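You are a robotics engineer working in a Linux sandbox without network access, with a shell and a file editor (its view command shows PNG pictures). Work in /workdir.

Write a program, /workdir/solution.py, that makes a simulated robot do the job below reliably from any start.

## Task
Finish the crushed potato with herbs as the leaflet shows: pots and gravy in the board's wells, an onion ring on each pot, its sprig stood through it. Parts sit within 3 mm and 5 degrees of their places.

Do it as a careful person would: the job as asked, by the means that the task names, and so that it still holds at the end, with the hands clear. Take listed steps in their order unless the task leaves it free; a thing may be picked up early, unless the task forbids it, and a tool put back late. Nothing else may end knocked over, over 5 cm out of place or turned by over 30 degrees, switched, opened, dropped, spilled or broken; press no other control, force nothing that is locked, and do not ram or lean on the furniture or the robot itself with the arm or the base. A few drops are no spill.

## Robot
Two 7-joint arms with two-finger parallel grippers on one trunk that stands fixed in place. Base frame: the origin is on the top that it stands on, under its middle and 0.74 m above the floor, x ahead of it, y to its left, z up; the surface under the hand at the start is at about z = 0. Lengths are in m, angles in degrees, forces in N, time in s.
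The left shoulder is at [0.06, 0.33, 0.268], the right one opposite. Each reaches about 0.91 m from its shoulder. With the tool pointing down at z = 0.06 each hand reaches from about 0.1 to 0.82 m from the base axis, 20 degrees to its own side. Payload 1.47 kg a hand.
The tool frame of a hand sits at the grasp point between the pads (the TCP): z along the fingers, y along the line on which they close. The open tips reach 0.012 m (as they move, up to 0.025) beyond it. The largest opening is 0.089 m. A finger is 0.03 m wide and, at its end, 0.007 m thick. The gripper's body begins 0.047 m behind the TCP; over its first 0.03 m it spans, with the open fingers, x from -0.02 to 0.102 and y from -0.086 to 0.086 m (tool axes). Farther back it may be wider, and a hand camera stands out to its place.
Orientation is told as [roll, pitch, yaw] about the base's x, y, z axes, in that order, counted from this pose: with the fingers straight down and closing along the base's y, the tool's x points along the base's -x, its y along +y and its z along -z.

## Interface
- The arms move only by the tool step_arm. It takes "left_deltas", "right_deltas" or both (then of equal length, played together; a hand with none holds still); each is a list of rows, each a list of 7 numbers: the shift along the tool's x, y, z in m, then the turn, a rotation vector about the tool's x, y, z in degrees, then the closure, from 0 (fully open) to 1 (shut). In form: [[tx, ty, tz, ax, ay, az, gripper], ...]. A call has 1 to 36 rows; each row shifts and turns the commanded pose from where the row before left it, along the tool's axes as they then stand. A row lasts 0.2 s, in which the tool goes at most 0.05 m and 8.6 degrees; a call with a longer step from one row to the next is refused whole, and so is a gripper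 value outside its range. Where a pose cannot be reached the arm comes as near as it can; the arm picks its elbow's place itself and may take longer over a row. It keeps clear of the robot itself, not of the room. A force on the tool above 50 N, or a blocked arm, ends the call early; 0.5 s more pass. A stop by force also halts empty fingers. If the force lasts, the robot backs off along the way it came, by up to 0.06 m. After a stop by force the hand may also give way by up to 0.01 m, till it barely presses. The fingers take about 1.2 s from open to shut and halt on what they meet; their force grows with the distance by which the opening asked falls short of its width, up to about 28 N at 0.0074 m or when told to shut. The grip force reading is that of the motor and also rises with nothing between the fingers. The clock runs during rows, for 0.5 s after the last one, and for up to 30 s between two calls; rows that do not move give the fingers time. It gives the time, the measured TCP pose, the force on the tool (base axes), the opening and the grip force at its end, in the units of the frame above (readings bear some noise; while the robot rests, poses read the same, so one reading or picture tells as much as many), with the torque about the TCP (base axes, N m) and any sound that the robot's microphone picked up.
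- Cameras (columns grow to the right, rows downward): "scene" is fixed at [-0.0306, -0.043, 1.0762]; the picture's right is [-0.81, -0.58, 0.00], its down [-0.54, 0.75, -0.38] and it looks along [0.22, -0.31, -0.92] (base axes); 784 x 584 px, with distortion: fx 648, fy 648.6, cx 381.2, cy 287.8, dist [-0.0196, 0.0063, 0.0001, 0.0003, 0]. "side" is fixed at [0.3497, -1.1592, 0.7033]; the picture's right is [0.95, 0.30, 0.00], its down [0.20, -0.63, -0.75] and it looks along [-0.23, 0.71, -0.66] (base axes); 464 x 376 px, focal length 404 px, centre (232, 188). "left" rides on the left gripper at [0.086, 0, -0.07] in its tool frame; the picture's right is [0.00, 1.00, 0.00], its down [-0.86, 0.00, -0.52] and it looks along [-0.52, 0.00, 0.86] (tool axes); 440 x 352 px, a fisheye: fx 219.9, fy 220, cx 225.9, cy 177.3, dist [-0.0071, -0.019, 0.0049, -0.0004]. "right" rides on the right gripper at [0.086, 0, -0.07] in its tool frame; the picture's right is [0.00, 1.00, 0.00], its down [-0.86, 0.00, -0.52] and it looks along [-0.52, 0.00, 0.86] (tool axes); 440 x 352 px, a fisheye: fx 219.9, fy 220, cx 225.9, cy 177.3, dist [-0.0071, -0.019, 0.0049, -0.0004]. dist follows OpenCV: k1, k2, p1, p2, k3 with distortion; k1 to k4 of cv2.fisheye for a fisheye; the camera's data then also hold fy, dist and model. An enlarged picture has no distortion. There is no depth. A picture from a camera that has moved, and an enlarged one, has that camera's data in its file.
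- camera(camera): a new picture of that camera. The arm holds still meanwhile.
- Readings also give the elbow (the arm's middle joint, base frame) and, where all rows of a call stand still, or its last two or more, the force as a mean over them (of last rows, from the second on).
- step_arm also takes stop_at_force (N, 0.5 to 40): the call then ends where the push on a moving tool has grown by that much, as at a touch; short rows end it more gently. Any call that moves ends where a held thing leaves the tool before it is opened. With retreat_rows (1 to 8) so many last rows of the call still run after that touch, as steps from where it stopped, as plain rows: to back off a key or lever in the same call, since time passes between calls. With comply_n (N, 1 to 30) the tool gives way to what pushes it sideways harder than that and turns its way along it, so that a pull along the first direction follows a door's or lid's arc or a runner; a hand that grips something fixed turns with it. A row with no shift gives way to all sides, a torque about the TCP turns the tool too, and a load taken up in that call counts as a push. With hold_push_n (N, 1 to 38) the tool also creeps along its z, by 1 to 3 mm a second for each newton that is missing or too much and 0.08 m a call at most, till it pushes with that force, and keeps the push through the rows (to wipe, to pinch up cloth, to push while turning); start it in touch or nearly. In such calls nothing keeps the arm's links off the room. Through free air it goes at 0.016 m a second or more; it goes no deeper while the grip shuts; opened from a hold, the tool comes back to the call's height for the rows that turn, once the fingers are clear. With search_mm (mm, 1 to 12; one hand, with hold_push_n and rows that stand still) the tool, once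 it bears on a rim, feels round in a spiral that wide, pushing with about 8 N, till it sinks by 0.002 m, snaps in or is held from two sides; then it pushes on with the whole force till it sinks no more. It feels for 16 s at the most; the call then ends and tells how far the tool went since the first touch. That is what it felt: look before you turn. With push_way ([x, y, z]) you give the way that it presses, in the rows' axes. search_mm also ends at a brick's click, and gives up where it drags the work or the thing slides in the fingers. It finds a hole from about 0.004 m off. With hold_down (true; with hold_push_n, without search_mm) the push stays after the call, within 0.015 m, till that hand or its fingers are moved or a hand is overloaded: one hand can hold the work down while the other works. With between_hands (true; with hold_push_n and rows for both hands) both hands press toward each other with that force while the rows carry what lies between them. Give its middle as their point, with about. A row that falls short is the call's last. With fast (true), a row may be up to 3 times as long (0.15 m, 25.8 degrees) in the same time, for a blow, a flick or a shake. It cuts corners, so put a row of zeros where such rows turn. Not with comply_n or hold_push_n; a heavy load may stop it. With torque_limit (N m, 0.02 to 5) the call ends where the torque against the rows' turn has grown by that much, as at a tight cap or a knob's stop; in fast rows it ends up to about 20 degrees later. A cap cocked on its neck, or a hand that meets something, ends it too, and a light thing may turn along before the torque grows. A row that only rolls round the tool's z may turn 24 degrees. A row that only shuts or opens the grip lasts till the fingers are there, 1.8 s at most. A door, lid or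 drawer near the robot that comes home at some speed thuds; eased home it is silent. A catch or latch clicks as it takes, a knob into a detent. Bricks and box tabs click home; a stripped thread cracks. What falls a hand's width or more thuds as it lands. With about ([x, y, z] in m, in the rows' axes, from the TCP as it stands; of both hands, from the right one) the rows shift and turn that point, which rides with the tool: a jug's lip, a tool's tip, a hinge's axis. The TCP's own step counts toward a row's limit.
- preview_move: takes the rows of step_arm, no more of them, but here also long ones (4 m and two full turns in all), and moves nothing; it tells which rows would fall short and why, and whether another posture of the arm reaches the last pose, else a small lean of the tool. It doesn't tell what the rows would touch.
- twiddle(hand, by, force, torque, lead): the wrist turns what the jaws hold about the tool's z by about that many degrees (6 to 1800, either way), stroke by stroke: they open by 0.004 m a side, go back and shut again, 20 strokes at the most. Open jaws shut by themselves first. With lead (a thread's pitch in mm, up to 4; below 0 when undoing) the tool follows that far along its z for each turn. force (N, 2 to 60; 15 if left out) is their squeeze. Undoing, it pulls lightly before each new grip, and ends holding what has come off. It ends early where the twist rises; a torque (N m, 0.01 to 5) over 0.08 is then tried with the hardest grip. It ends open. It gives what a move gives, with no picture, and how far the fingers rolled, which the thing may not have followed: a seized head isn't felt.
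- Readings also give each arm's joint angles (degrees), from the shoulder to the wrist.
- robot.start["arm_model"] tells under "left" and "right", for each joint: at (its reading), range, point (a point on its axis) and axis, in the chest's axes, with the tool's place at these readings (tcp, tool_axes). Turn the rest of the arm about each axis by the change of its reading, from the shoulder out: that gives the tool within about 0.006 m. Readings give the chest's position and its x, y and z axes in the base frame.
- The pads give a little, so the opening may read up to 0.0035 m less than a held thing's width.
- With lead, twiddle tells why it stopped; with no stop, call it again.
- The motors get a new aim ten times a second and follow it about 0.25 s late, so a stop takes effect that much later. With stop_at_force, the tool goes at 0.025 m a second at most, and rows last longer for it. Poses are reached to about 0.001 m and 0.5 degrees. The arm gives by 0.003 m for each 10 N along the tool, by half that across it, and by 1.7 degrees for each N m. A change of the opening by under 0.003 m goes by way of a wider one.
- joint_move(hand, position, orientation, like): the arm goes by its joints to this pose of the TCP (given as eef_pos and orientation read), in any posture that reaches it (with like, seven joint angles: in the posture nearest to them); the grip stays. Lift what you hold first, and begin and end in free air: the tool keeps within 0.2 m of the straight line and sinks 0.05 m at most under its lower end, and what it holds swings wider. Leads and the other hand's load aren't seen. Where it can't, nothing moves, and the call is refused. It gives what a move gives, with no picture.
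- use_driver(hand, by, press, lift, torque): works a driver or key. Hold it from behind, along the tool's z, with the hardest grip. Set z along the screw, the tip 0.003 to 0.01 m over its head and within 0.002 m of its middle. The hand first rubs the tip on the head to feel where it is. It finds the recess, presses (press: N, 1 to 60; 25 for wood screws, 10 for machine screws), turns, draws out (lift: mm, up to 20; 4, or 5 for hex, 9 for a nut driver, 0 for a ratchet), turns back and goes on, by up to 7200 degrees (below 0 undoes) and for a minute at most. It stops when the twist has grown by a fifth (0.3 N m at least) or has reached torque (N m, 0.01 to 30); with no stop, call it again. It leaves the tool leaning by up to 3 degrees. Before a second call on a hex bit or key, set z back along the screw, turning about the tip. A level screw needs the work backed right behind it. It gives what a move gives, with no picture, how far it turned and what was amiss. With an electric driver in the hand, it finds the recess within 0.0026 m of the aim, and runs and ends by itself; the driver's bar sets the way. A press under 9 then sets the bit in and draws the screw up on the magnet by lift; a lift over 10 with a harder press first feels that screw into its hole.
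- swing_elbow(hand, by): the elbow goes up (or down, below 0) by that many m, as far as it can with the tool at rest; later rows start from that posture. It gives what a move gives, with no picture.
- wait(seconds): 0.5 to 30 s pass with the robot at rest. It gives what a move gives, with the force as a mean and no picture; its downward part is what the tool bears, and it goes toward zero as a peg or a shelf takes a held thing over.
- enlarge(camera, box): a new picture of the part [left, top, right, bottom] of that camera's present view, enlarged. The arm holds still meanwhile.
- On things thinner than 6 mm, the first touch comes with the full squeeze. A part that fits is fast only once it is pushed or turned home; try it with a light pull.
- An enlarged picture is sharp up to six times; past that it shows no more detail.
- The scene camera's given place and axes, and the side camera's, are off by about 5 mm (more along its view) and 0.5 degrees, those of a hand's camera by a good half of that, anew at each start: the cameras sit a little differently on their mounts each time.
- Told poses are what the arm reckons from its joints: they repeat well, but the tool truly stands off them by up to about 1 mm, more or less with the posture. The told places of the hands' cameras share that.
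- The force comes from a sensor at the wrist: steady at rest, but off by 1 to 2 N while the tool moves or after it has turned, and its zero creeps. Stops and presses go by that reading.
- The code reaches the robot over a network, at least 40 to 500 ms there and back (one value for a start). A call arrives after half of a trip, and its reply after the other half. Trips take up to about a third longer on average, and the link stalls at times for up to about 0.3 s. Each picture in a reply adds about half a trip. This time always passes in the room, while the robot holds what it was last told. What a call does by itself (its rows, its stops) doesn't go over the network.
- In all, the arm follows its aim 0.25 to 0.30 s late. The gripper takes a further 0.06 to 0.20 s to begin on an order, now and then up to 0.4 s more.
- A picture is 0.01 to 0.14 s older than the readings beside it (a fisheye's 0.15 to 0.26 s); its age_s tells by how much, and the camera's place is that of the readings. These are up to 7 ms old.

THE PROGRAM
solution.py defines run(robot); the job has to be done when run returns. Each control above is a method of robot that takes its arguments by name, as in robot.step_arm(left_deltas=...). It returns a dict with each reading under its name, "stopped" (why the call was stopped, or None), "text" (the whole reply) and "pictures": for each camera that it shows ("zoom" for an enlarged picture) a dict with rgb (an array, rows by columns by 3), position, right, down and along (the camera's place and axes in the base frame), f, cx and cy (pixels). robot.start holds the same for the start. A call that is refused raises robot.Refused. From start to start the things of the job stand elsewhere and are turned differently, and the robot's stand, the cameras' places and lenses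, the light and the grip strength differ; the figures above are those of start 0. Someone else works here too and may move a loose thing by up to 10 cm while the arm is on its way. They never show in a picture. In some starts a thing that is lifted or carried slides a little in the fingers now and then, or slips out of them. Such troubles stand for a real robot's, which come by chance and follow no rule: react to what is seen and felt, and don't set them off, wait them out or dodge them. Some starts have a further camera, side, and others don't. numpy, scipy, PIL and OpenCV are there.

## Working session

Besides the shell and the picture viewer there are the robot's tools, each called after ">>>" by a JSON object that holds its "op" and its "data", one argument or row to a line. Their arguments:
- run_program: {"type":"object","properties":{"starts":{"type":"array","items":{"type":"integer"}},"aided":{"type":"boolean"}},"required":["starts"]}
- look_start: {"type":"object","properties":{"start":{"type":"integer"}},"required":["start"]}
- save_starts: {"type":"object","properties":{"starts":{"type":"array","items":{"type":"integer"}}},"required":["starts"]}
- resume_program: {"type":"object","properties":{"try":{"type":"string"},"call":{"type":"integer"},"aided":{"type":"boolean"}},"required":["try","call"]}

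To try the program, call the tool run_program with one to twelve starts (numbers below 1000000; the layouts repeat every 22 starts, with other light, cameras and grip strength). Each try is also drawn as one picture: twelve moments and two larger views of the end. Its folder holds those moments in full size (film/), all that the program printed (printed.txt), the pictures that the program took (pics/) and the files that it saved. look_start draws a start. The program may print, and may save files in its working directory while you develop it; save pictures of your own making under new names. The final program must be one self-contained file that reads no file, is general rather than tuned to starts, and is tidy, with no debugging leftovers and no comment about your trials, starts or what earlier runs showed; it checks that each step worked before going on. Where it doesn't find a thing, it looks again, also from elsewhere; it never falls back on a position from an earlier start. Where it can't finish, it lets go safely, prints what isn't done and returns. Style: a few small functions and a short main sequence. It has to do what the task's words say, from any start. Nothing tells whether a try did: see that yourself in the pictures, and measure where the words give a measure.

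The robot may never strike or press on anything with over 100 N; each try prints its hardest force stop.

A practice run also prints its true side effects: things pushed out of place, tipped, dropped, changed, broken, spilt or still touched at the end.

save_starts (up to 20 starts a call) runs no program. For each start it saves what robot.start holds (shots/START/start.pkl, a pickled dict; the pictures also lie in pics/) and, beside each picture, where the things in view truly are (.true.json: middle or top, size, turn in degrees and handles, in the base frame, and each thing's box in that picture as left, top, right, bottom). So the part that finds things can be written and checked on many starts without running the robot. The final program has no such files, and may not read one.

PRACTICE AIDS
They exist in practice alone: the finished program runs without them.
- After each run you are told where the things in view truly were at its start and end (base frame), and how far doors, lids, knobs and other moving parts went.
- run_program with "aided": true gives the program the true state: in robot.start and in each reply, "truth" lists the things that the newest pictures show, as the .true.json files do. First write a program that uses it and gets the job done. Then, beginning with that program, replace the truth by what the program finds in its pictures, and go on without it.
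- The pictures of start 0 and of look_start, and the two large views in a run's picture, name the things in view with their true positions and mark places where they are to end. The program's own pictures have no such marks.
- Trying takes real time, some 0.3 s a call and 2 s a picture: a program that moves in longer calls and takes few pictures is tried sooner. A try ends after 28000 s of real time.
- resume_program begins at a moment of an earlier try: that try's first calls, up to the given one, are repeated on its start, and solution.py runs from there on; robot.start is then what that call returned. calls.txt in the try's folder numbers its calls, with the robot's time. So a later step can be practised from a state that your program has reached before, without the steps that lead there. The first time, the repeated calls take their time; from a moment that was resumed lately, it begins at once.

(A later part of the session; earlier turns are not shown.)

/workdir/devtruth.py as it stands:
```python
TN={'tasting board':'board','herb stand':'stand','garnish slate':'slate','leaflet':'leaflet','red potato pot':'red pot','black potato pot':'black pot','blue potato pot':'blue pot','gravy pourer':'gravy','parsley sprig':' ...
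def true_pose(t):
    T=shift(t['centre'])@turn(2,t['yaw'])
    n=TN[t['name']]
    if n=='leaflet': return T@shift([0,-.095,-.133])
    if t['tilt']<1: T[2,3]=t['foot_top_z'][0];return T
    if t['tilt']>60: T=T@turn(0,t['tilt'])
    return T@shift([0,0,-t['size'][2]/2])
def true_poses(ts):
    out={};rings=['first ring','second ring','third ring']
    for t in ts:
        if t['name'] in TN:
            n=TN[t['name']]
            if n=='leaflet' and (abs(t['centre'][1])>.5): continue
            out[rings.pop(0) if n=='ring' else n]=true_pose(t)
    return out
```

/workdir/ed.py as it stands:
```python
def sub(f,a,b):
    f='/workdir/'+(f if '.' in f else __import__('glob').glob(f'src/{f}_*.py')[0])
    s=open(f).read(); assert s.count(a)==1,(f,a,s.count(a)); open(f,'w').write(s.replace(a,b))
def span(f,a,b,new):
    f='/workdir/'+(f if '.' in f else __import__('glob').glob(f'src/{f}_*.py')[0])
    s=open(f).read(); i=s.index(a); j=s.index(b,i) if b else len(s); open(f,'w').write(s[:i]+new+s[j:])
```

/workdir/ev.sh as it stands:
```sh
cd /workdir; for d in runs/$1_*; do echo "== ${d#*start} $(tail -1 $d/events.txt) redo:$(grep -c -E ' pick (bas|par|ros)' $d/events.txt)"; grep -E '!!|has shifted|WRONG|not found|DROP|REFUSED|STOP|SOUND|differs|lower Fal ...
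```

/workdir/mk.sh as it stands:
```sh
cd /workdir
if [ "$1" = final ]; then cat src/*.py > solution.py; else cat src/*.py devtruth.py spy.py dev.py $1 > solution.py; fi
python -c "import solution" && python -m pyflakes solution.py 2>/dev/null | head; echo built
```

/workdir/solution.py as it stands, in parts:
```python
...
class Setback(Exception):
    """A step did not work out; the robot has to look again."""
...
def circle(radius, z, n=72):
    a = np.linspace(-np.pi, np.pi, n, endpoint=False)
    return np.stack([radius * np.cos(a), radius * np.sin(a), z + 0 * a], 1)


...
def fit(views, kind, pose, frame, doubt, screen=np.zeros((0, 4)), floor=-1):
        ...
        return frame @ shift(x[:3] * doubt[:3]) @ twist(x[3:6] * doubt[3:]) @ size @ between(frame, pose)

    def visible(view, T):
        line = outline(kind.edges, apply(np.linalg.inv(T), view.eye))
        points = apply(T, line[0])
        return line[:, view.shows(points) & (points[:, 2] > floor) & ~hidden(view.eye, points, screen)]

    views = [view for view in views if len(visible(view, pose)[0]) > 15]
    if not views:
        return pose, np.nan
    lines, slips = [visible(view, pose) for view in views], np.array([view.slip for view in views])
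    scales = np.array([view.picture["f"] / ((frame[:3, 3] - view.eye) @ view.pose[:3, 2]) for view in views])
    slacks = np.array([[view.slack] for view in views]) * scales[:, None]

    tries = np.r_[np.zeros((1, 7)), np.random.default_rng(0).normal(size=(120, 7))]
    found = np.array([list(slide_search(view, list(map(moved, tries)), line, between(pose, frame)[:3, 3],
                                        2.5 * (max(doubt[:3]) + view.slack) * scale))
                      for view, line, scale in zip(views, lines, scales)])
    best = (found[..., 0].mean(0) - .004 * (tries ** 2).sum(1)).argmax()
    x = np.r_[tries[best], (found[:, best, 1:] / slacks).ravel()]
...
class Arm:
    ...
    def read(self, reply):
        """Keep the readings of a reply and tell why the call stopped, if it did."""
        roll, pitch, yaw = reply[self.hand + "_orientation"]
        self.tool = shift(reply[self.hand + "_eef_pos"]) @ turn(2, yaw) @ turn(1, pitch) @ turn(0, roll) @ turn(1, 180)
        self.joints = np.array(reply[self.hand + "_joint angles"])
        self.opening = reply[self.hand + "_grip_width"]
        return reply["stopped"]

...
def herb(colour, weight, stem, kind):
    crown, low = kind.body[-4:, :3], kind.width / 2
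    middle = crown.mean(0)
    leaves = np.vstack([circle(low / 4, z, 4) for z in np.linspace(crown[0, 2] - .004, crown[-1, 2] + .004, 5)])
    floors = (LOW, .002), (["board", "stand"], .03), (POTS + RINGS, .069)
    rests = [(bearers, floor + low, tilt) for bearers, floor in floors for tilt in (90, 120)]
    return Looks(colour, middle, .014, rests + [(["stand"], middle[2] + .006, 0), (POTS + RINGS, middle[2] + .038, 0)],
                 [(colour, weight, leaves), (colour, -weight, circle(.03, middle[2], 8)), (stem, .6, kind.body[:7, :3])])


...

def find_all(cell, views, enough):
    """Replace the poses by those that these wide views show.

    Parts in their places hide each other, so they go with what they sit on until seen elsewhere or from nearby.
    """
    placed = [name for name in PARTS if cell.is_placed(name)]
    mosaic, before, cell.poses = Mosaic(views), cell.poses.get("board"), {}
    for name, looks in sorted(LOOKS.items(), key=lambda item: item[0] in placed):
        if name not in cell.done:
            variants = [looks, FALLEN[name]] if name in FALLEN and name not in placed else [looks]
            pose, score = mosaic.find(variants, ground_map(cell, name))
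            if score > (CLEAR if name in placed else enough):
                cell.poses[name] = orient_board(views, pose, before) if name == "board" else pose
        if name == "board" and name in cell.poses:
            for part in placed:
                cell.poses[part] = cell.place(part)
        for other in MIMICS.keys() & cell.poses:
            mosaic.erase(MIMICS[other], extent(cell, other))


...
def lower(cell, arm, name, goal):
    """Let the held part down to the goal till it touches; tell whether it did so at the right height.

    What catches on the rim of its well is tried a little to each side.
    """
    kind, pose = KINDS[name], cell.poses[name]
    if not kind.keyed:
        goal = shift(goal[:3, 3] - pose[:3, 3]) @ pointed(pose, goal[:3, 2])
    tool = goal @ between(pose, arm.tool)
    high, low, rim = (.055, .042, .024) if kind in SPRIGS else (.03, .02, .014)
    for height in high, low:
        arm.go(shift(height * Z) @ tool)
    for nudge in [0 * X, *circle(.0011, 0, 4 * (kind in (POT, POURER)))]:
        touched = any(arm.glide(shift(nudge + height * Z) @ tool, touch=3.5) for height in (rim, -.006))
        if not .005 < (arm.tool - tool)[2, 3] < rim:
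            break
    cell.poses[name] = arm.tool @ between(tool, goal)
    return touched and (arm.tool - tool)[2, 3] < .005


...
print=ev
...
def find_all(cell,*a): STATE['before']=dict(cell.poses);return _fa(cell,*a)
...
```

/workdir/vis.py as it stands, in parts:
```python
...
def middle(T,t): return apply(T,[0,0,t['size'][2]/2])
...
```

>>> {"op": "run_program", "data": {
  "starts": [135,136,137,138,139,140,141,142],
  "aided": true
}}

```text
start 135: the program ran to its end; ended at 1032 s after 538 calls; force stops 0; side effects: none; picture: runs/043_start135/film.png
truly, at the start (base frame, m): tasting board middle [0.257, 0.05, 0.015], turned -88.0 degrees; red potato pot middle [0.21, 0.385, 0.023], turned 19.0 degrees; onion ring middle [0.168, -0.311, 0.011], turned -63.0 degrees; parsley sprig middle [0.461, -0.103, 0.017], turned -176.0 degrees; black potato pot middle [0.403, 0.166, 0.023], turned -97.0 degrees; onion ring middle [0.389, -0.033, 0.006], turned 86.0 degrees; purple basil sprig middle [0.116, -0.183, 0.016], turned -149.0 degrees; blue potato pot middle [0.408, 0.041, 0.023], turned 63.0 degrees; onion ring middle [0.451, -0.404, 0.006], turned 166.0 degrees; rosemary sprig middle [0.358, -0.193, 0.058], turned -90.0 degrees; gravy pourer middle [0.302, 0.368, 0.03], turned -47.0 degrees; herb stand middle [0.357, -0.25, 0.014], turned -90.0 degrees; leaflet middle [0.577, 0.17, 0.133], turned -88.0 degrees; garnish slate middle [0.225, -0.258, 0.003], turned -105.0 degrees
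truly, at the end (base frame, m): tasting board middle [0.257, 0.05, 0.015], turned -88.0 degrees; red potato pot middle [0.252, 0.174, 0.041], turned 1.0 degrees; onion ring middle [0.261, -0.004, 0.069], turned -29.0 degrees; parsley sprig middle [0.252, 0.172, 0.079], turned -83.0 degrees; black potato pot middle [0.256, 0.086, 0.041], turned -98.0 degrees; onion ring middle [0.255, 0.087, 0.069], turned 71.0 degrees; purple basil sprig middle [0.256, 0.084, 0.081], turned -88.0 degrees; blue potato pot middle [0.259, -0.005, 0.041], turned 79.0 degrees; onion ring middle [0.253, 0.175, 0.069], turned -120.0 degrees; rosemary sprig middle [0.261, -0.007, 0.09], turned -53.0 degrees; gravy pourer middle [0.261, -0.09, 0.048], turned -88.0 degrees; sea salt box middle [0.127, -0.735, 0.009], turned -84.0 degrees; gravy stock box middle [0.227, -0.725, 0.009], turned -84.0 degrees; herb rub tin middle [0.327, -0.73, 0.009], turned -90.0 degrees; post sleeve middle [0.402, 0.848, 0.101], turned -90.0 degrees; steel cross middle [0.274, 0.975, 0.009], turned -82.0 degrees

start 136: the program ran to its end; ended at 1309 s after 716 calls; force stops 0; side effects: none; picture: runs/043_start136/film.png
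truly, at the start (base frame, m): tasting board middle [0.345, 0.156, 0.015], turned -96.0 degrees; red potato pot middle [0.191, 0.307, 0.023], turned 91.0 degrees; onion ring middle [0.227, -0.07, 0.012], turned -115.0 degrees; parsley sprig middle [0.152, -0.167, 0.017], turned -19.0 degrees; black potato pot middle [0.344, 0.395, 0.023], turned -91.0 degrees; onion ring middle [0.309, -0.306, 0.006], turned -55.0 degrees; purple basil sprig middle [0.2, 0.045, 0.016], turned -142.0 degrees; blue potato pot middle [0.207, 0.144, 0.023], turned 110.0 degrees; onion ring middle [0.119, -0.036, 0.006], turned -101.0 degrees; rosemary sprig middle [0.396, -0.097, 0.058], turned -103.0 degrees; gravy pourer middle [0.214, 0.479, 0.03], turned -122.0 degrees; leaflet middle [0.572, 0.13, 0.133], turned -97.0 degrees; herb stand middle [0.383, -0.152, 0.014], turned -103.0 degrees; garnish slate middle [0.252, -0.147, 0.003], turned -90.0 degrees
truly, at the end (base frame, m): tasting board middle [0.345, 0.156, 0.015], turned -96.0 degrees; red potato pot middle [0.357, 0.281, 0.041], turned 115.0 degrees; onion ring middle [0.341, 0.1, 0.069], turned -78.0 degrees; parsley sprig middle [0.359, 0.279, 0.079], turned -64.0 degrees; black potato pot middle [0.348, 0.191, 0.041], turned -179.0 degrees; onion ring middle [0.356, 0.281, 0.069], turned -78.0 degrees; purple basil sprig middle [0.35, 0.189, 0.081], turned 143.0 degrees; blue potato pot middle [0.34, 0.101, 0.041], turned 89.0 degrees; onion ring middle [0.348, 0.191, 0.069], turned -122.0 degrees; rosemary sprig middle [0.338, 0.101, 0.09], turned -47.0 degrees; gravy pourer middle [0.331, 0.016, 0.048], turned -95.0 degrees; sea salt box middle [0.127, -0.635, 0.009], turned -84.0 degrees; gravy stock box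 middle [0.227, -0.625, 0.009], turned -84.0 degrees; herb rub tin middle [0.327, -0.63, 0.009], turned -90.0 degrees

start 137: the program ran to its end; ended at 969 s after 481 calls; force stops 0; side effects: none; picture: runs/043_start137/film.png
truly, at the start (base frame, m): tasting board middle [0.226, -0.337, 0.015], turned 100.0 degrees; red potato pot middle [0.092, -0.075, 0.023], turned -26.0 degrees; onion ring middle [0.43, -0.562, 0.006], turned 93.0 degrees; parsley sprig middle [0.384, -0.475, 0.017], turned 62.0 degrees; black potato pot middle [0.511, -0.011, 0.023], turned -74.0 degrees; onion ring middle [0.378, -0.794, 0.006], turned -106.0 degrees; purple basil sprig middle [0.259, -0.654, 0.022], turned 179.0 degrees; blue potato pot middle [0.234, 0.012, 0.023], turned -161.0 degrees; onion ring middle [0.093, -0.541, 0.006], turned -101.0 degrees; rosemary sprig middle [0.357, -0.61, 0.058], turned -90.0 degrees; gravy pourer middle [0.382, -0.277, 0.03], turned -70.0 degrees; garnish slate middle [0.265, -0.678, 0.003], turned -97.0 degrees; herb stand middle [0.356, -0.667, 0.014], turned -90.0 degrees; leaflet middle [0.584, -0.346, 0.133], turned -86.0 degrees
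truly, at the end (base frame, m): tasting board middle [0.226, -0.337, 0.015], turned 100.0 degrees; red potato pot middle [0.247, -0.461, 0.041], turned -32.0 degrees; onion ring middle [0.215, -0.284, 0.069], turned 140.0 degrees; parsley sprig middle [0.247, -0.463, 0.079], turned -109.0 degrees; black potato pot middle [0.231, -0.372, 0.041], turned -103.0 degrees; onion ring middle [0.231, -0.372, 0.069], turned -77.0 degrees; purple basil sprig middle [0.232, -0.374, 0.081], turned -67.0 degrees; blue potato pot middle [0.216, -0.284, 0.041], turned -171.0 degrees; onion ring middle [0.246, -0.461, 0.069], turned -58.0 degrees; rosemary sprig middle [0.218, -0.285, 0.09], turned -14.0 degrees; gravy pourer middle [0.2, -0.2, 0.048], turned 101.0 degrees; garnish slate middle [0.265, -0.678, 0.003], turned -97.0 degrees; steel cross middle [0.274, 0.575, 0.009], turned -82.0 degrees; herb stand middle [0.356, -0.667, 0.014], turned -90.0 degrees

start 138: the program ran to its end; ended at 1346 s after 593 calls; force stops 0; side effects: none; picture: runs/043_start138/film.png
truly, at the start (base frame, m): tasting board middle [0.215, -0.187, 0.015], turned 92.0 degrees; red potato pot middle [0.352, -0.189, 0.023], turned -40.0 degrees; onion ring middle [0.422, -0.551, 0.006], turned -134.0 degrees; parsley sprig middle [0.127, -0.679, 0.017], turned 3.0 degrees; black potato pot middle [0.097, 0.104, 0.023], turned -161.0 degrees; onion ring middle [0.084, -0.56, 0.006], turned -49.0 degrees; purple basil sprig middle [0.24, -0.54, 0.022], turned -88.0 degrees; blue potato pot middle [0.344, 0.022, 0.023], turned -120.0 degrees; onion ring middle [0.411, -0.706, 0.006], turned 94.0 degrees; rosemary sprig middle [0.281, -0.439, 0.058], turned -74.0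 degrees; gravy pourer middle [0.19, 0.163, 0.03], turned -35.0 degrees; leaflet middle [0.592, -0.168, 0.133], turned -84.0 degrees; garnish slate middle [0.195, -0.521, 0.003], turned -74.0 degrees; sea salt box middle [0.127, -1.035, 0.009], turned -84.0 degrees; herb stand middle [0.297, -0.494, 0.014], turned -74.0 degrees; gravy stock box middle [0.227, -1.025, 0.009], turned -84.0 degrees
truly, at the end (base frame, m): tasting board middle [0.215, -0.187, 0.015], turned 92.0 degrees; red potato pot middle [0.218, -0.311, 0.041], turned -54.0 degrees; onion ring middle [0.216, -0.22, 0.069], turned -78.0 degrees; parsley sprig middle [0.22, -0.311, 0.079], turned -121.0 degrees; black potato pot middle [0.216, -0.222, 0.041], turned -133.0 degrees; onion ring middle [0.219, -0.31, 0.069], turned -1.0 degrees; purple basil sprig middle [0.215, -0.224, 0.081], turned -99.0 degrees; blue potato pot middle [0.213, -0.132, 0.041], turned -119.0 degrees; onion ring middle [0.213, -0.132, 0.069], turned -178.0 degrees; rosemary sprig middle [0.214, -0.134, 0.09], turned 7.0 degrees; gravy pourer middle [0.209, -0.046, 0.048], turned 92.0 degrees; steel cross middle [0.274, 0.675, 0.009], turned -82.0 degrees; skewer middle [0.404, 0.713, 0.081], turned -90.0 degrees; garnish slate middle [0.195, -0.521, 0.003], turned -74.0 degrees; sea salt box middle [0.127, -1.035, 0.009], turned -84.0 degrees; skewer middle [0.404, 0.673, 0.081], turned -90.0 degrees

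start 139: the program ran to its end; ended at 1331 s after 579 calls; force stops 0; side effects: none; picture: runs/043_start139/film.png
truly, at the start (base frame, m): tasting board middle [0.282, 0.17, 0.015], turned -90.0 degrees; red potato pot middle [0.195, 0.596, 0.023], turned -69.0 degrees; onion ring middle [0.171, 0.106, 0.006], turned -96.0 degrees; parsley sprig middle [0.381, -0.303, 0.017], turned -124.0 degrees; black potato pot middle [0.44, 0.363, 0.023], turned -153.0 degrees; onion ring middle [0.132, 0.016, 0.006], turned 177.0 degrees; purple basil sprig middle [0.415, -0.055, 0.016], turned -131.0 degrees; blue potato pot middle [0.153, 0.197, 0.023], turned -74.0 degrees; onion ring middle [0.135, -0.238, 0.011], turned -38.0 degrees; rosemary sprig middle [0.346, -0.084, 0.058], turned -87.0 degrees; gravy pourer middle [0.243, 0.484, 0.03], turned 98.0 degrees; leaflet middle [0.599, 0.134, 0.133], turned -92.0 degrees; herb stand middle [0.348, -0.141, 0.014], turned -87.0 degrees; garnish slate middle [0.21, -0.173, 0.003], turned -118.0 degrees
truly, at the end (base frame, m): tasting board middle [0.282, 0.17, 0.015], turned -90.0 degrees; red potato pot middle [0.283, 0.296, 0.041], turned -124.0 degrees; onion ring middle [0.282, 0.296, 0.069], turned -57.0 degrees; parsley sprig middle [0.282, 0.294, 0.079], turned -104.0 degrees; black potato pot middle [0.282, 0.205, 0.041], turned 98.0 degrees; onion ring middle [0.281, 0.205, 0.069], turned -166.0 degrees; purple basil sprig middle [0.284, 0.205, 0.081], turned -106.0 degrees; blue potato pot middle [0.282, 0.115, 0.041], turned -50.0 degrees; onion ring middle [0.284, 0.115, 0.069], turned -71.0 degrees; rosemary sprig middle [0.282, 0.113, 0.09], turned -14.0 degrees; gravy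 pourer middle [0.283, 0.03, 0.048], turned -90.0 degrees; sea salt box middle [0.127, -0.635, 0.009], turned -84.0 degrees; gravy stock box middle [0.227, -0.625, 0.009], turned -84.0 degrees; herb rub tin middle [0.327, -0.63, 0.009], turned -90.0 degrees

start 140: the program ran to its end; ended at 1094 s after 609 calls; force stops 0; side effects: none; picture: runs/043_start140/film.png
truly, at the start (base frame, m): tasting board middle [0.298, -0.347, 0.015], turned -124.0 degrees; red potato pot middle [0.103, 0.082, 0.023], turned -25.0 degrees; onion ring middle [0.402, -0.772, 0.006], turned 172.0 degrees; parsley sprig middle [0.099, -0.631, 0.017], turned -30.0 degrees; black potato pot middle [0.313, 0.035, 0.023], turned -170.0 degrees; onion ring middle [0.211, -0.8, 0.006], turned -117.0 degrees; purple basil sprig middle [0.237, -0.647, 0.022], turned 107.0 degrees; blue potato pot middle [0.406, -0.033, 0.023], turned 113.0 degrees; onion ring middle [0.497, -0.605, 0.006], turned -122.0 degrees; rosemary sprig middle [0.349, -0.574, 0.058], turned -91.0 degrees; gravy pourer middle [0.069, -0.214, 0.03], turned -68.0 degrees; garnish slate middle [0.252, -0.647, 0.003], turned -90.0 degrees; herb stand middle [0.347, -0.632, 0.014], turned -91.0 degrees; leaflet middle [0.565, -0.308, 0.133], turned -90.0 degrees
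truly, at the end (base frame, m): tasting board middle [0.298, -0.347, 0.015], turned -124.0 degrees; red potato pot middle [0.369, -0.243, 0.041], turned -74.0 degrees; onion ring middle [0.319, -0.315, 0.069], turned -127.0 degrees; parsley sprig middle [0.37, -0.245, 0.079], turned 61.0 degrees; black potato pot middle [0.318, -0.317, 0.041], turned 102.0 degrees; onion ring middle [0.369, -0.243, 0.069], turned -26.0 degrees; purple basil sprig middle [0.317, -0.318, 0.081], turned -144.0 degrees; blue potato pot middle [0.267, -0.392, 0.041], turned 87.0 degrees; onion ring middle [0.268, -0.393, 0.069], turned -77.0 degrees; rosemary sprig middle [0.266, -0.394, 0.09], turned -102.0 degrees; gravy pourer middle [0.218, -0.462, 0.048], turned -125.0 degrees; garnish slate middle [0.252, -0.647, 0.003], turned -90.0 degrees; steel cross middle [0.274, 0.575, 0.009], turned -82.0 degrees; herb stand middle [0.347, -0.631, 0.014], turned -91.0 degrees

start 141: the program ran to its end; ended at 883 s after 457 calls; force stops 0; side effects: none; picture: runs/043_start141/film.png
truly, at the start (base frame, m): tasting board middle [0.31, 0.105, 0.015], turned -94.0 degrees; red potato pot middle [0.156, 0.409, 0.023], turned -151.0 degrees; onion ring middle [0.075, -0.167, 0.006], turned -153.0 degrees; parsley sprig middle [0.12, 0.1, 0.017], turned 159.0 degrees; black potato pot middle [0.254, 0.393, 0.023], turned -26.0 degrees; onion ring middle [0.173, -0.029, 0.006], turned -36.0 degrees; purple basil sprig middle [0.307, -0.172, 0.016], turned 16.0 degrees; blue potato pot middle [0.352, 0.425, 0.023], turned -128.0 degrees; onion ring middle [0.451, -0.028, 0.006], turned 164.0 degrees; rosemary sprig middle [0.382, -0.188, 0.058], turned -93.0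 degrees; gravy pourer middle [0.229, 0.544, 0.03], turned -48.0 degrees; leaflet middle [0.603, 0.04, 0.133], turned -85.0 degrees; herb stand middle [0.378, -0.245, 0.014], turned -93.0 degrees; garnish slate middle [0.252, -0.197, 0.003], turned -90.0 degrees
truly, at the end (base frame, m): tasting board middle [0.31, 0.105, 0.015], turned -94.0 degrees; red potato pot middle [0.318, 0.229, 0.041], turned 164.0 degrees; onion ring middle [0.306, 0.049, 0.069], turned -48.0 degrees; parsley sprig middle [0.319, 0.227, 0.079], turned -84.0 degrees; black potato pot middle [0.312, 0.14, 0.041], turned -65.0 degrees; onion ring middle [0.317, 0.229, 0.069], turned -6.0 degrees; purple basil sprig middle [0.312, 0.138, 0.081], turned -93.0 degrees; blue potato pot middle [0.306, 0.049, 0.041], turned -156.0 degrees; onion ring middle [0.312, 0.14, 0.069], turned -172.0 degrees; rosemary sprig middle [0.305, 0.048, 0.09], turned -76.0 degrees; gravy pourer middle [0.301, -0.035, 0.048], turned -94.0 degrees; sea salt box middle [0.127, -0.685, 0.009], turned -84.0 degrees; gravy stock box middle [0.227, -0.675, 0.009], turned -84.0 degrees; herb rub tin middle [0.327, -0.68, 0.009], turned -90.0 degrees; post sleeve middle [0.402, 0.898, 0.101], turned -90.0 degrees

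start 142: the program ran to its end; ended at 1153 s after 624 calls; force stops 0; side effects: none; picture: runs/043_start142/film.png
truly, at the start (base frame, m): tasting board middle [0.331, 0.106, 0.015], turned 91.0 degrees; red potato pot middle [0.305, 0.478, 0.023], turned -125.0 degrees; onion ring middle [0.097, -0.032, 0.006], turned -140.0 degrees; parsley sprig middle [0.398, -0.332, 0.017], turned 34.0 degrees; black potato pot middle [0.459, 0.377, 0.023], turned 0.0 degrees; onion ring middle [0.154, -0.351, 0.006], turned -104.0 degrees; purple basil sprig middle [0.153, 0.084, 0.016], turned 8.0 degrees; blue potato pot middle [0.248, 0.353, 0.023], turned 118.0 degrees; onion ring middle [0.252, -0.177, 0.012], turned 94.0 degrees; rosemary sprig middle [0.358, -0.143, 0.058], turned -90.0 degrees; gravy pourer middle [0.072, 0.215, 0.03], turned 134.0 degrees; leaflet middle [0.542, 0.056, 0.133], turned -99.0 degrees; herb stand middle [0.357, -0.2, 0.014], turned -90.0 degrees
truly, at the end (base frame, m): tasting board middle [0.331, 0.106, 0.015], turned 91.0 degrees; red potato pot middle [0.334, -0.019, 0.041], turned 152.0 degrees; onion ring middle [0.333, -0.017, 0.069], turned -82.0 degrees; parsley sprig middle [0.333, -0.02, 0.079], turned -146.0 degrees; black potato pot middle [0.331, 0.071, 0.041], turned -45.0 degrees; onion ring middle [0.329, 0.161, 0.069], turned -71.0 degrees; purple basil sprig middle [0.332, 0.069, 0.081], turned -60.0 degrees; blue potato pot middle [0.329, 0.161, 0.041], turned 56.0 degrees; onion ring middle [0.331, 0.07, 0.069], turned 120.0 degrees; rosemary sprig middle [0.331, 0.16, 0.09], turned -53.0 degrees; gravy pourer middle [0.328, 0.247, 0.048], turned 91.0 degrees; sea salt box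 middle [0.127, -0.685, 0.009], turned -84.0 degrees; gravy stock box middle [0.227, -0.675, 0.009], turned -84.0 degrees; herb rub tin middle [0.327, -0.68, 0.009], turned -90.0 degrees; post sleeve middle [0.402, 0.898, 0.101], turned -90.0 degrees
```

```bash
cd /workdir && python judge.py 043 && bash ev.sh 043
```

```text
043_start135 ok ring 1.4 sprig 2.0/2 | ring 1.4 sprig 2.0/2 | ring 2.2 sprig 2.9/2 | yaw 0
043_start136 ok ring 1.0 sprig 2.8/3 | ring 0.0 sprig 2.8/2 | ring 1.4 sprig 2.1/2 | yaw 1
043_start137 ok ring 1.0 sprig 2.0/2 | ring 0.0 sprig 2.2/2 | ring 1.0 sprig 2.3/2 | yaw 1
043_start138 ok ring 1.4 sprig 2.0/2 | ring 2.0 sprig 2.2/2 | ring 0.0 sprig 2.3/2 | yaw 0
043_start139 ok ring 1.0 sprig 2.2/2 | ring 1.0 sprig 2.0/2 | ring 2.0 sprig 2.1/2 | yaw 0
043_start140 ok ring 0.0 sprig 2.2/2 | ring 2.2 sprig 1.4/2 | ring 1.4 sprig 2.3/2 | yaw -1
043_start141 ok ring 1.0 sprig 2.2/2 | ring 0.0 sprig 2.0/3 | ring 0.0 sprig 1.5/2 | yaw 0
043_start142 ok ring 2.2 sprig 1.4/2 | ring 1.0 sprig 2.2/3 | ring 0.0 sprig 2.3/2 | yaw 0
== 135  1032 All parts sit in their places. redo:4
   43 find_all [] WRONG [basil off 25 tilt 90 z 16] cpu 15
  413 REFUSED joint_move it found no way there; nothing moved {hand: right position: array[ 0.169 -0.307 0.104] orientation: array
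  414 REFUSED joint_move it found no way there; nothing moved {hand: right position: array[ 0.169 -0.307 0.104] orientation: array
  415 REFUSED joint_move it found no way there; nothing moved {hand: right position: array[ 0.169 -0.307 0.104] orientation: array
  415  !! pick it found no way there; nothing moved
  452 find_all [] WRONG [basil off 25 tilt 90 z 16] cpu 10
  554  !! pick the fingers did not get the parsley
  590 find_all [] WRONG [basil off 18 tilt 90 z 16] cpu 9
== 136  1309 All parts sit in their places. redo:8
  250  !! pick the gravy has been moved
  816 REFUSED joint_move it found no way there; nothing moved {hand: left position: array[0.398 0.084 0.221] orientation: array[-3
  971  !! inspect the rosemary is not where it was
== 137   968 All parts sit in their places. redo:5
  490 REFUSED joint_move it found no way there; nothing moved {hand: right position: array[ 0.402 -0.584 0.248] orientation: array
  494 REFUSED joint_move it found no way there; nothing moved {hand: right position: array[ 0.487 -0.392 0.218] orientation: array
  677 sight_in_hand False_ at [ 0.247 -0.461 0.107] lean 0 | err [-1.1 0.3 -0.6] tilt 1.0 share 0.00 cpu 3
== 138  1346 All parts sit in their places. redo:7
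   52 find_all [] WRONG [parsley off 22 tilt 90 z 17] cpu 13
  302  STOP 302.2 stopped in row 4 right hand: the held thing left the tool; the commanded pose is now the measured one
  302  !! pick the gravy has slipped
  844  STOP 843.5 stopped left hand: the held thing left the tool; the commanded pose is now the measured one
  844  !! put stopped left hand: the held thing left the tool; the commanded pose is now the measured one
== 139  1330 All parts sit in their places. redo:6
   92  !! pick the red pot has been moved
== 140  1094 All parts sit in their places. redo:4
  148  STOP 148.5 stopped right hand: the held thing left the tool; the commanded pose is now the measured one
  148  !! put stopped right hand: the held thing left the tool; the commanded pose is now the measured one
  188 find_all [] WRONG [parsley off 16 tilt 90 z 17] cpu 10
  271 lower False 5.5 cpu 0
  302 lower False 6.3 cpu 0
  327 lower False 6.1 cpu 0
  329  !! put the black pot does not go down into its place
  796 REFUSED joint_move it found no way there; nothing moved {hand: right position: array[ 0.472 -0.489 0.231] orientation: array
== 141   882 All parts sit in their places. redo:4
   42 find_all [] WRONG [parsley off 23 tilt 90 z 17] cpu 15
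  584 REFUSED joint_move it found no way there; nothing moved {hand: right position: array[ 0.478 -0.124 0.139] orientation: array
== 142  1152 All parts sit in their places. redo:8
  664  posture differs [ 115. -74. -16. 136. -48. 90. -135.] [ 80. -68. -10. 139. -25. 71. -156.]
  664 sight_in_hand False at [ 0.334 -0.02 0.108] lean 1 | err [-0.2 -0.5 1.4] tilt 2.0 share 1.00 cpu 8
```

```bash
cd /workdir && awk '$1>=185 && $1<480' runs/043_start140/events.txt | cut -c1-140; echo; awk '$1>=925 && $1<1060' runs/043_start136/events.txt | cut -c1-140; echo; grep -h -B1 ' lower ' runs/04[0-3]_*/events.txt | grep -A1 -E '0\.0[789][0-9]? *\] lean' | grep lower | awk '{print $4}' | sort -n | tr '\n' ' '
```

```text
  188 find_all [] WRONG [parsley off 16 tilt 90 z 17] cpu 10
  188 choose_move black pot right 4.8 True cpu 2
  208 inspect right black pot at [ 0.329 -0.024 0.028] lean 90 | err [ 0.6 -0.1 -0.3] tilt 90.0 share 0.20 cpu 20
  208 choose_move black pot right 4.9 True cpu 2
  242 pick black pot 0.0561 cpu 0
  254 sight_in_hand True at [ 0.318 -0.314 0.089] lean 2 | err [0.2 0.5 0.5] tilt 0.0 share 0.70 cpu 0
  271 lower False 5.5 cpu 0
  284 sight_in_hand True at [ 0.318 -0.315 0.09 ] lean 0 | err [1. 0.3 1.6] tilt 1.0 share 0.70 cpu 3
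  302 lower False 6.3 cpu 0
  310 sight_in_hand True at [ 0.317 -0.314 0.09 ] lean 1 | err [0.3 0.9 0.2] tilt 1.0 share 0.72 cpu 3
  327 lower False 6.1 cpu 0
  329  !! put the black pot does not go down into its place
  329 Setback: the black pot does not go down into its place
  387 find_all []  [] cpu 10
  387 choose_move black pot right 0.6 True cpu 1
  406 inspect right black pot seat [-0.7 -0.6 -0. ] lean 0.3 yaw -18.9 | err [-0.7 0.8 -0.9] tilt 0.0 share 0.71 cpu 15
  406 choose_move blue pot right 0.6 True cpu 1
  427 inspect right blue pot at [ 0.406 -0.032 0. ] lean 0 | err [-0.4 1. -0.5] tilt 0.0 share 0.74 cpu 16
  427 choose_move blue pot right 0.6 True cpu 1
  455 pick blue pot 0.0552 cpu 1
  462 sight_in_hand True at [ 0.266 -0.391 0.087] lean 0 | err [-0.6 0.7 -0.7] tilt 0.0 share 0.66 cpu 1
  467 lower True 0.8 cpu 0
  470 put cpu 1
  475 inspect right blue pot seat [-0.5 0.5 0.4] lean 0.3 yaw 119.6 | err [-0.6 1.2 -1. ] tilt 0.0 share 0.82 cpu 3
  475 choose_move gravy None inf True cpu 1

  932 inspect left first ring seat [-0.2 -0.9 -0. ] lean 0.0 yaw 29.7 | err [-0.1 0.1 0. ] tilt 0.0 share 0.90 cpu 3
  939 inspect left second ring seat [-0.2 -0.1 0.5] lean 0.0 yaw -74.9 | err [0.8 0.2 0.9] tilt 0.0 share 0.91 cpu 3
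  950 inspect left third ring seat [1. 0.7 0.9] lean 0.0 yaw -44.1 | err [ 0.1 -1.1 1.2] tilt 0.0 share 0.86 cpu 2
  958 inspect left basil seat [-0.3 -0.3 0. ] lean 3.2 yaw -0.0 | err [0.1 0.4 0.4] tilt 2.0 share 0.90 cpu 2
  966 inspect left parsley seat [-0.5 -0.5 0. ] lean 4.2 yaw -0.1 | err [-1. 0.3 0.1] tilt 3.0 share 0.77 cpu 2
  971  !! inspect the rosemary is not where it was
  971 Setback: the rosemary is not where it was
 1008 find_all []  [] cpu 7
 1008 choose_move rosemary left 0.3 True cpu 1
 1030 inspect left rosemary seat [-0.4 -0.4 0. ] lean 4.5 yaw -0.1 | err [-0.6 -0.9 -0.3] tilt 3.0 share 0.52 cpu 2
 1030 choose_move rosemary left 0.3 True cpu 1
 1045 pick rosemary 0.0223 cpu 0
 1057 sight_in_hand True at [0.342 0.1 0.109] lean 2 | err [ 0.3 -0.3 -0.7] tilt 2.0 share 0.80 cpu 3

0.0 0.2 0.2 0.2 0.3 0.3 0.4 0.4 0.4 0.4 0.4 0.5 0.5 0.5 0.6 0.6 0.6 0.6 0.7 0.7 0.7 0.7 0.7 0.8 0.8 0.8 0.8 0.8 0.8 0.8 0.9 0.9 0.9 0.9 0.9 0.9 1.0 1.0 1.0 1.0 1.0 1.1 1.1 1.1 1.1 1.1 1.1 1.1 1.2 1.2 1.2 1.2 1.2 1.2 1.3 1.3 1.3 1.3 1.3 1.3 1.3 1.3 1.4 1.4 1.4 1.5 1.5 1.5 1.5 1.5 1.6 1.6 1.6 1.6 1.6 1.7 1.7 1.7 1.8 1.8 1.8 1.9 2.0 2.0 2.0 2.0 2.0 2.1 2.1 2.2 2.2 2.2 2.3 2.3 2.3 2.4 2.4 2.6 3.1 4.5 5.1 5.5 6.1 6.3 10.8 11.3 
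```

```bash
cd /workdir && python - <<'EOF'
from ed import *
sub('j','high, low, rim = (.055, .042, .024) if kind in SPRIGS else (.03, .02, .014)','high, low, rim, home = (.055, .042, .024, .005) if kind in SPRIGS else (.03, .02, .014, .008)')
sub('j','if not .005 < (arm.tool - tool)[2, 3] < rim:','if not home < (arm.tool - tool)[2, 3] < rim:')
sub('j','return touched and (arm.tool - tool)[2, 3] < .005','return touched and (arm.tool - tool)[2, 3] < home')
sub('i','''                 [(colour, weight, leaves), (colour, -weight, circle(.03, middle[2], 8)), (stem, .6, kind.body[:7, :3])])''','''                 [(colour, weight, leaves), (colour, -weight, circle(.03, middle[2], 8)),
                  (stem, .6, kind.body[:7, :3])])''')
EOF
bash mk.sh final; awk 'length>120{print FILENAME": "FNR}' solution.py; python -m pycodestyle --max-line-length=120 solution.py 2>&1 | head; grep -n -B3 -A1 '^# -----' solution.py | cut -c1-90; python - <<'EOF'
import ast,re,collections
s=open('/workdir/solution.py').read();t=ast.parse(s)
c=collections.Counter(re.findall(r'[A-Za-z_]\w*',s))
names={n.name for n in ast.walk(t) if isinstance(n,(ast.FunctionDef,ast.ClassDef))}|{n.id for n in ast.walk(t) if isinstance(n,ast.Name) and isinstance(n.ctx,ast.Store)}|{a.name for n in ast.walk(t) if isinstance(n,ast.ImportFrom) for a in n.names}|{n.attr for n in ast.walk(t) if isinstance(n,ast.Attribute) and isinstance(n.ctx,ast.Store)}
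print('used once:',[n for n in names if c[n]<2])
print('longest:',sorted(((n.end_lineno-n.lineno+1,n.name) for n in ast.walk(t) if isinstance(n,ast.FunctionDef)),reverse=True)[:8])
EOF
grep -n -E "print|open\(|truth|pickle" solution.py
```

```text
built
python3.13: No module named pycodestyle
22-    """A step did not work out; the robot has to look again."""
23-
24-
25:# ---------------------------------------------------------------- geometry
26-
--
111-    return ((cdist(a[:, :3], b[:, :3]) - b[:, 3]).min(1) - a[:, 3]).min()
112-
113-
114:# ---------------------------------------------------------------- the robot's build
115-
--
195-    return ((q[..., ::2] / [150, 60, 110, 130]) ** 2).sum(-1) + (np.maximum(0, excess)
196-
197-
198:# ---------------------------------------------------------------- the things of the j
199-
--
302-POTS, RINGS = ([name for name in PARTS if KINDS[name] is kind] for kind in (POT, RING)
303-KINDS.update(board=BOARD, stand=STAND, slate=SLATE, leaflet=LEAFLET)
304-
305:# ---------------------------------------------------------------- pictures
306-
--
348-    return ((miss < screen[:, 3] ** 2) & (along > .04) & (along < norm(points - eye)[:
349-
350-
351:# ---------------------------------------------------------------- measuring
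352-
--
451-    return moved(np.r_[x[:6], 0]), share
452-
453-
454:# ---------------------------------------------------------------- one arm
455-
--
539-        return View(picture, told @ between(MOUNT, self.mount))
540-
541-
542:# ---------------------------------------------------------------- planning
543-
--
835-    return best
836-
837-
838:# ---------------------------------------------------------------- looking
839-
--
1002-    limit = .0024 if kind is RING else .003  # a ring's lumps blur its middle
1003-    return norm(offset) < share * limit and angle < share * 4.6
1004-
1005:# ---------------------------------------------------------------- finding
1006-
--
1232-        raise Setback("not found: " + ", ".join(missing))
1233-
1234-
1235:# ---------------------------------------------------------------- handling
1236-
--
1354-            release(arm)
1355-
1356-
1357:# ---------------------------------------------------------------- the job
1358-
used once: ['run']
longest: [(51, 'fit'), (28, 'route'), (25, 'viewpoint'), (23, 'pick'), (18, 'put'), (18, 'postures'), (18, 'lower'), (18, 'grasps')]
1432:            print("Setback:", why)
1435:    print("Not done: " + ", ".join(undone) if undone else "All parts sit in their places.")
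```

```bash
cd /workdir && echo >> src/c_things.py && echo >> src/h_look.py && python - <<'EOF'
from ed import *
sub('i','''        find_all(cell, views, enough)
''','''        if not views:
            raise Setback("no place to look from")
        find_all(cell, views, enough)
''')
EOF
bash mk.sh final; md5sum solution.py; cp solution.py final_v1.py; tail -22 solution.py
```

```text
built
532115eaeff8731b310c304fe97383ef  solution.py
    """End with both hands empty and clear."""
    free_hands(cell)
    for arm in cell.arms * 2:
        with suppress(Setback):
            park(cell, arm)


def run(robot):
    cell = Cell(robot)
    for arm in cell.arms:
        arm.rise(max(0, .35 - arm.tool[2, 3]))
    for _ in range(16):
        try:
            free_hands(cell)
            survey(cell)
            plate(cell)
            break
        except (Setback, robot.Refused) as why:
            print("Setback:", why)
    withdraw(cell)
    undone = [name for name in PARTS if name not in cell.done]
    print("Not done: " + ", ".join(undone) if undone else "All parts sit in their places.")
```

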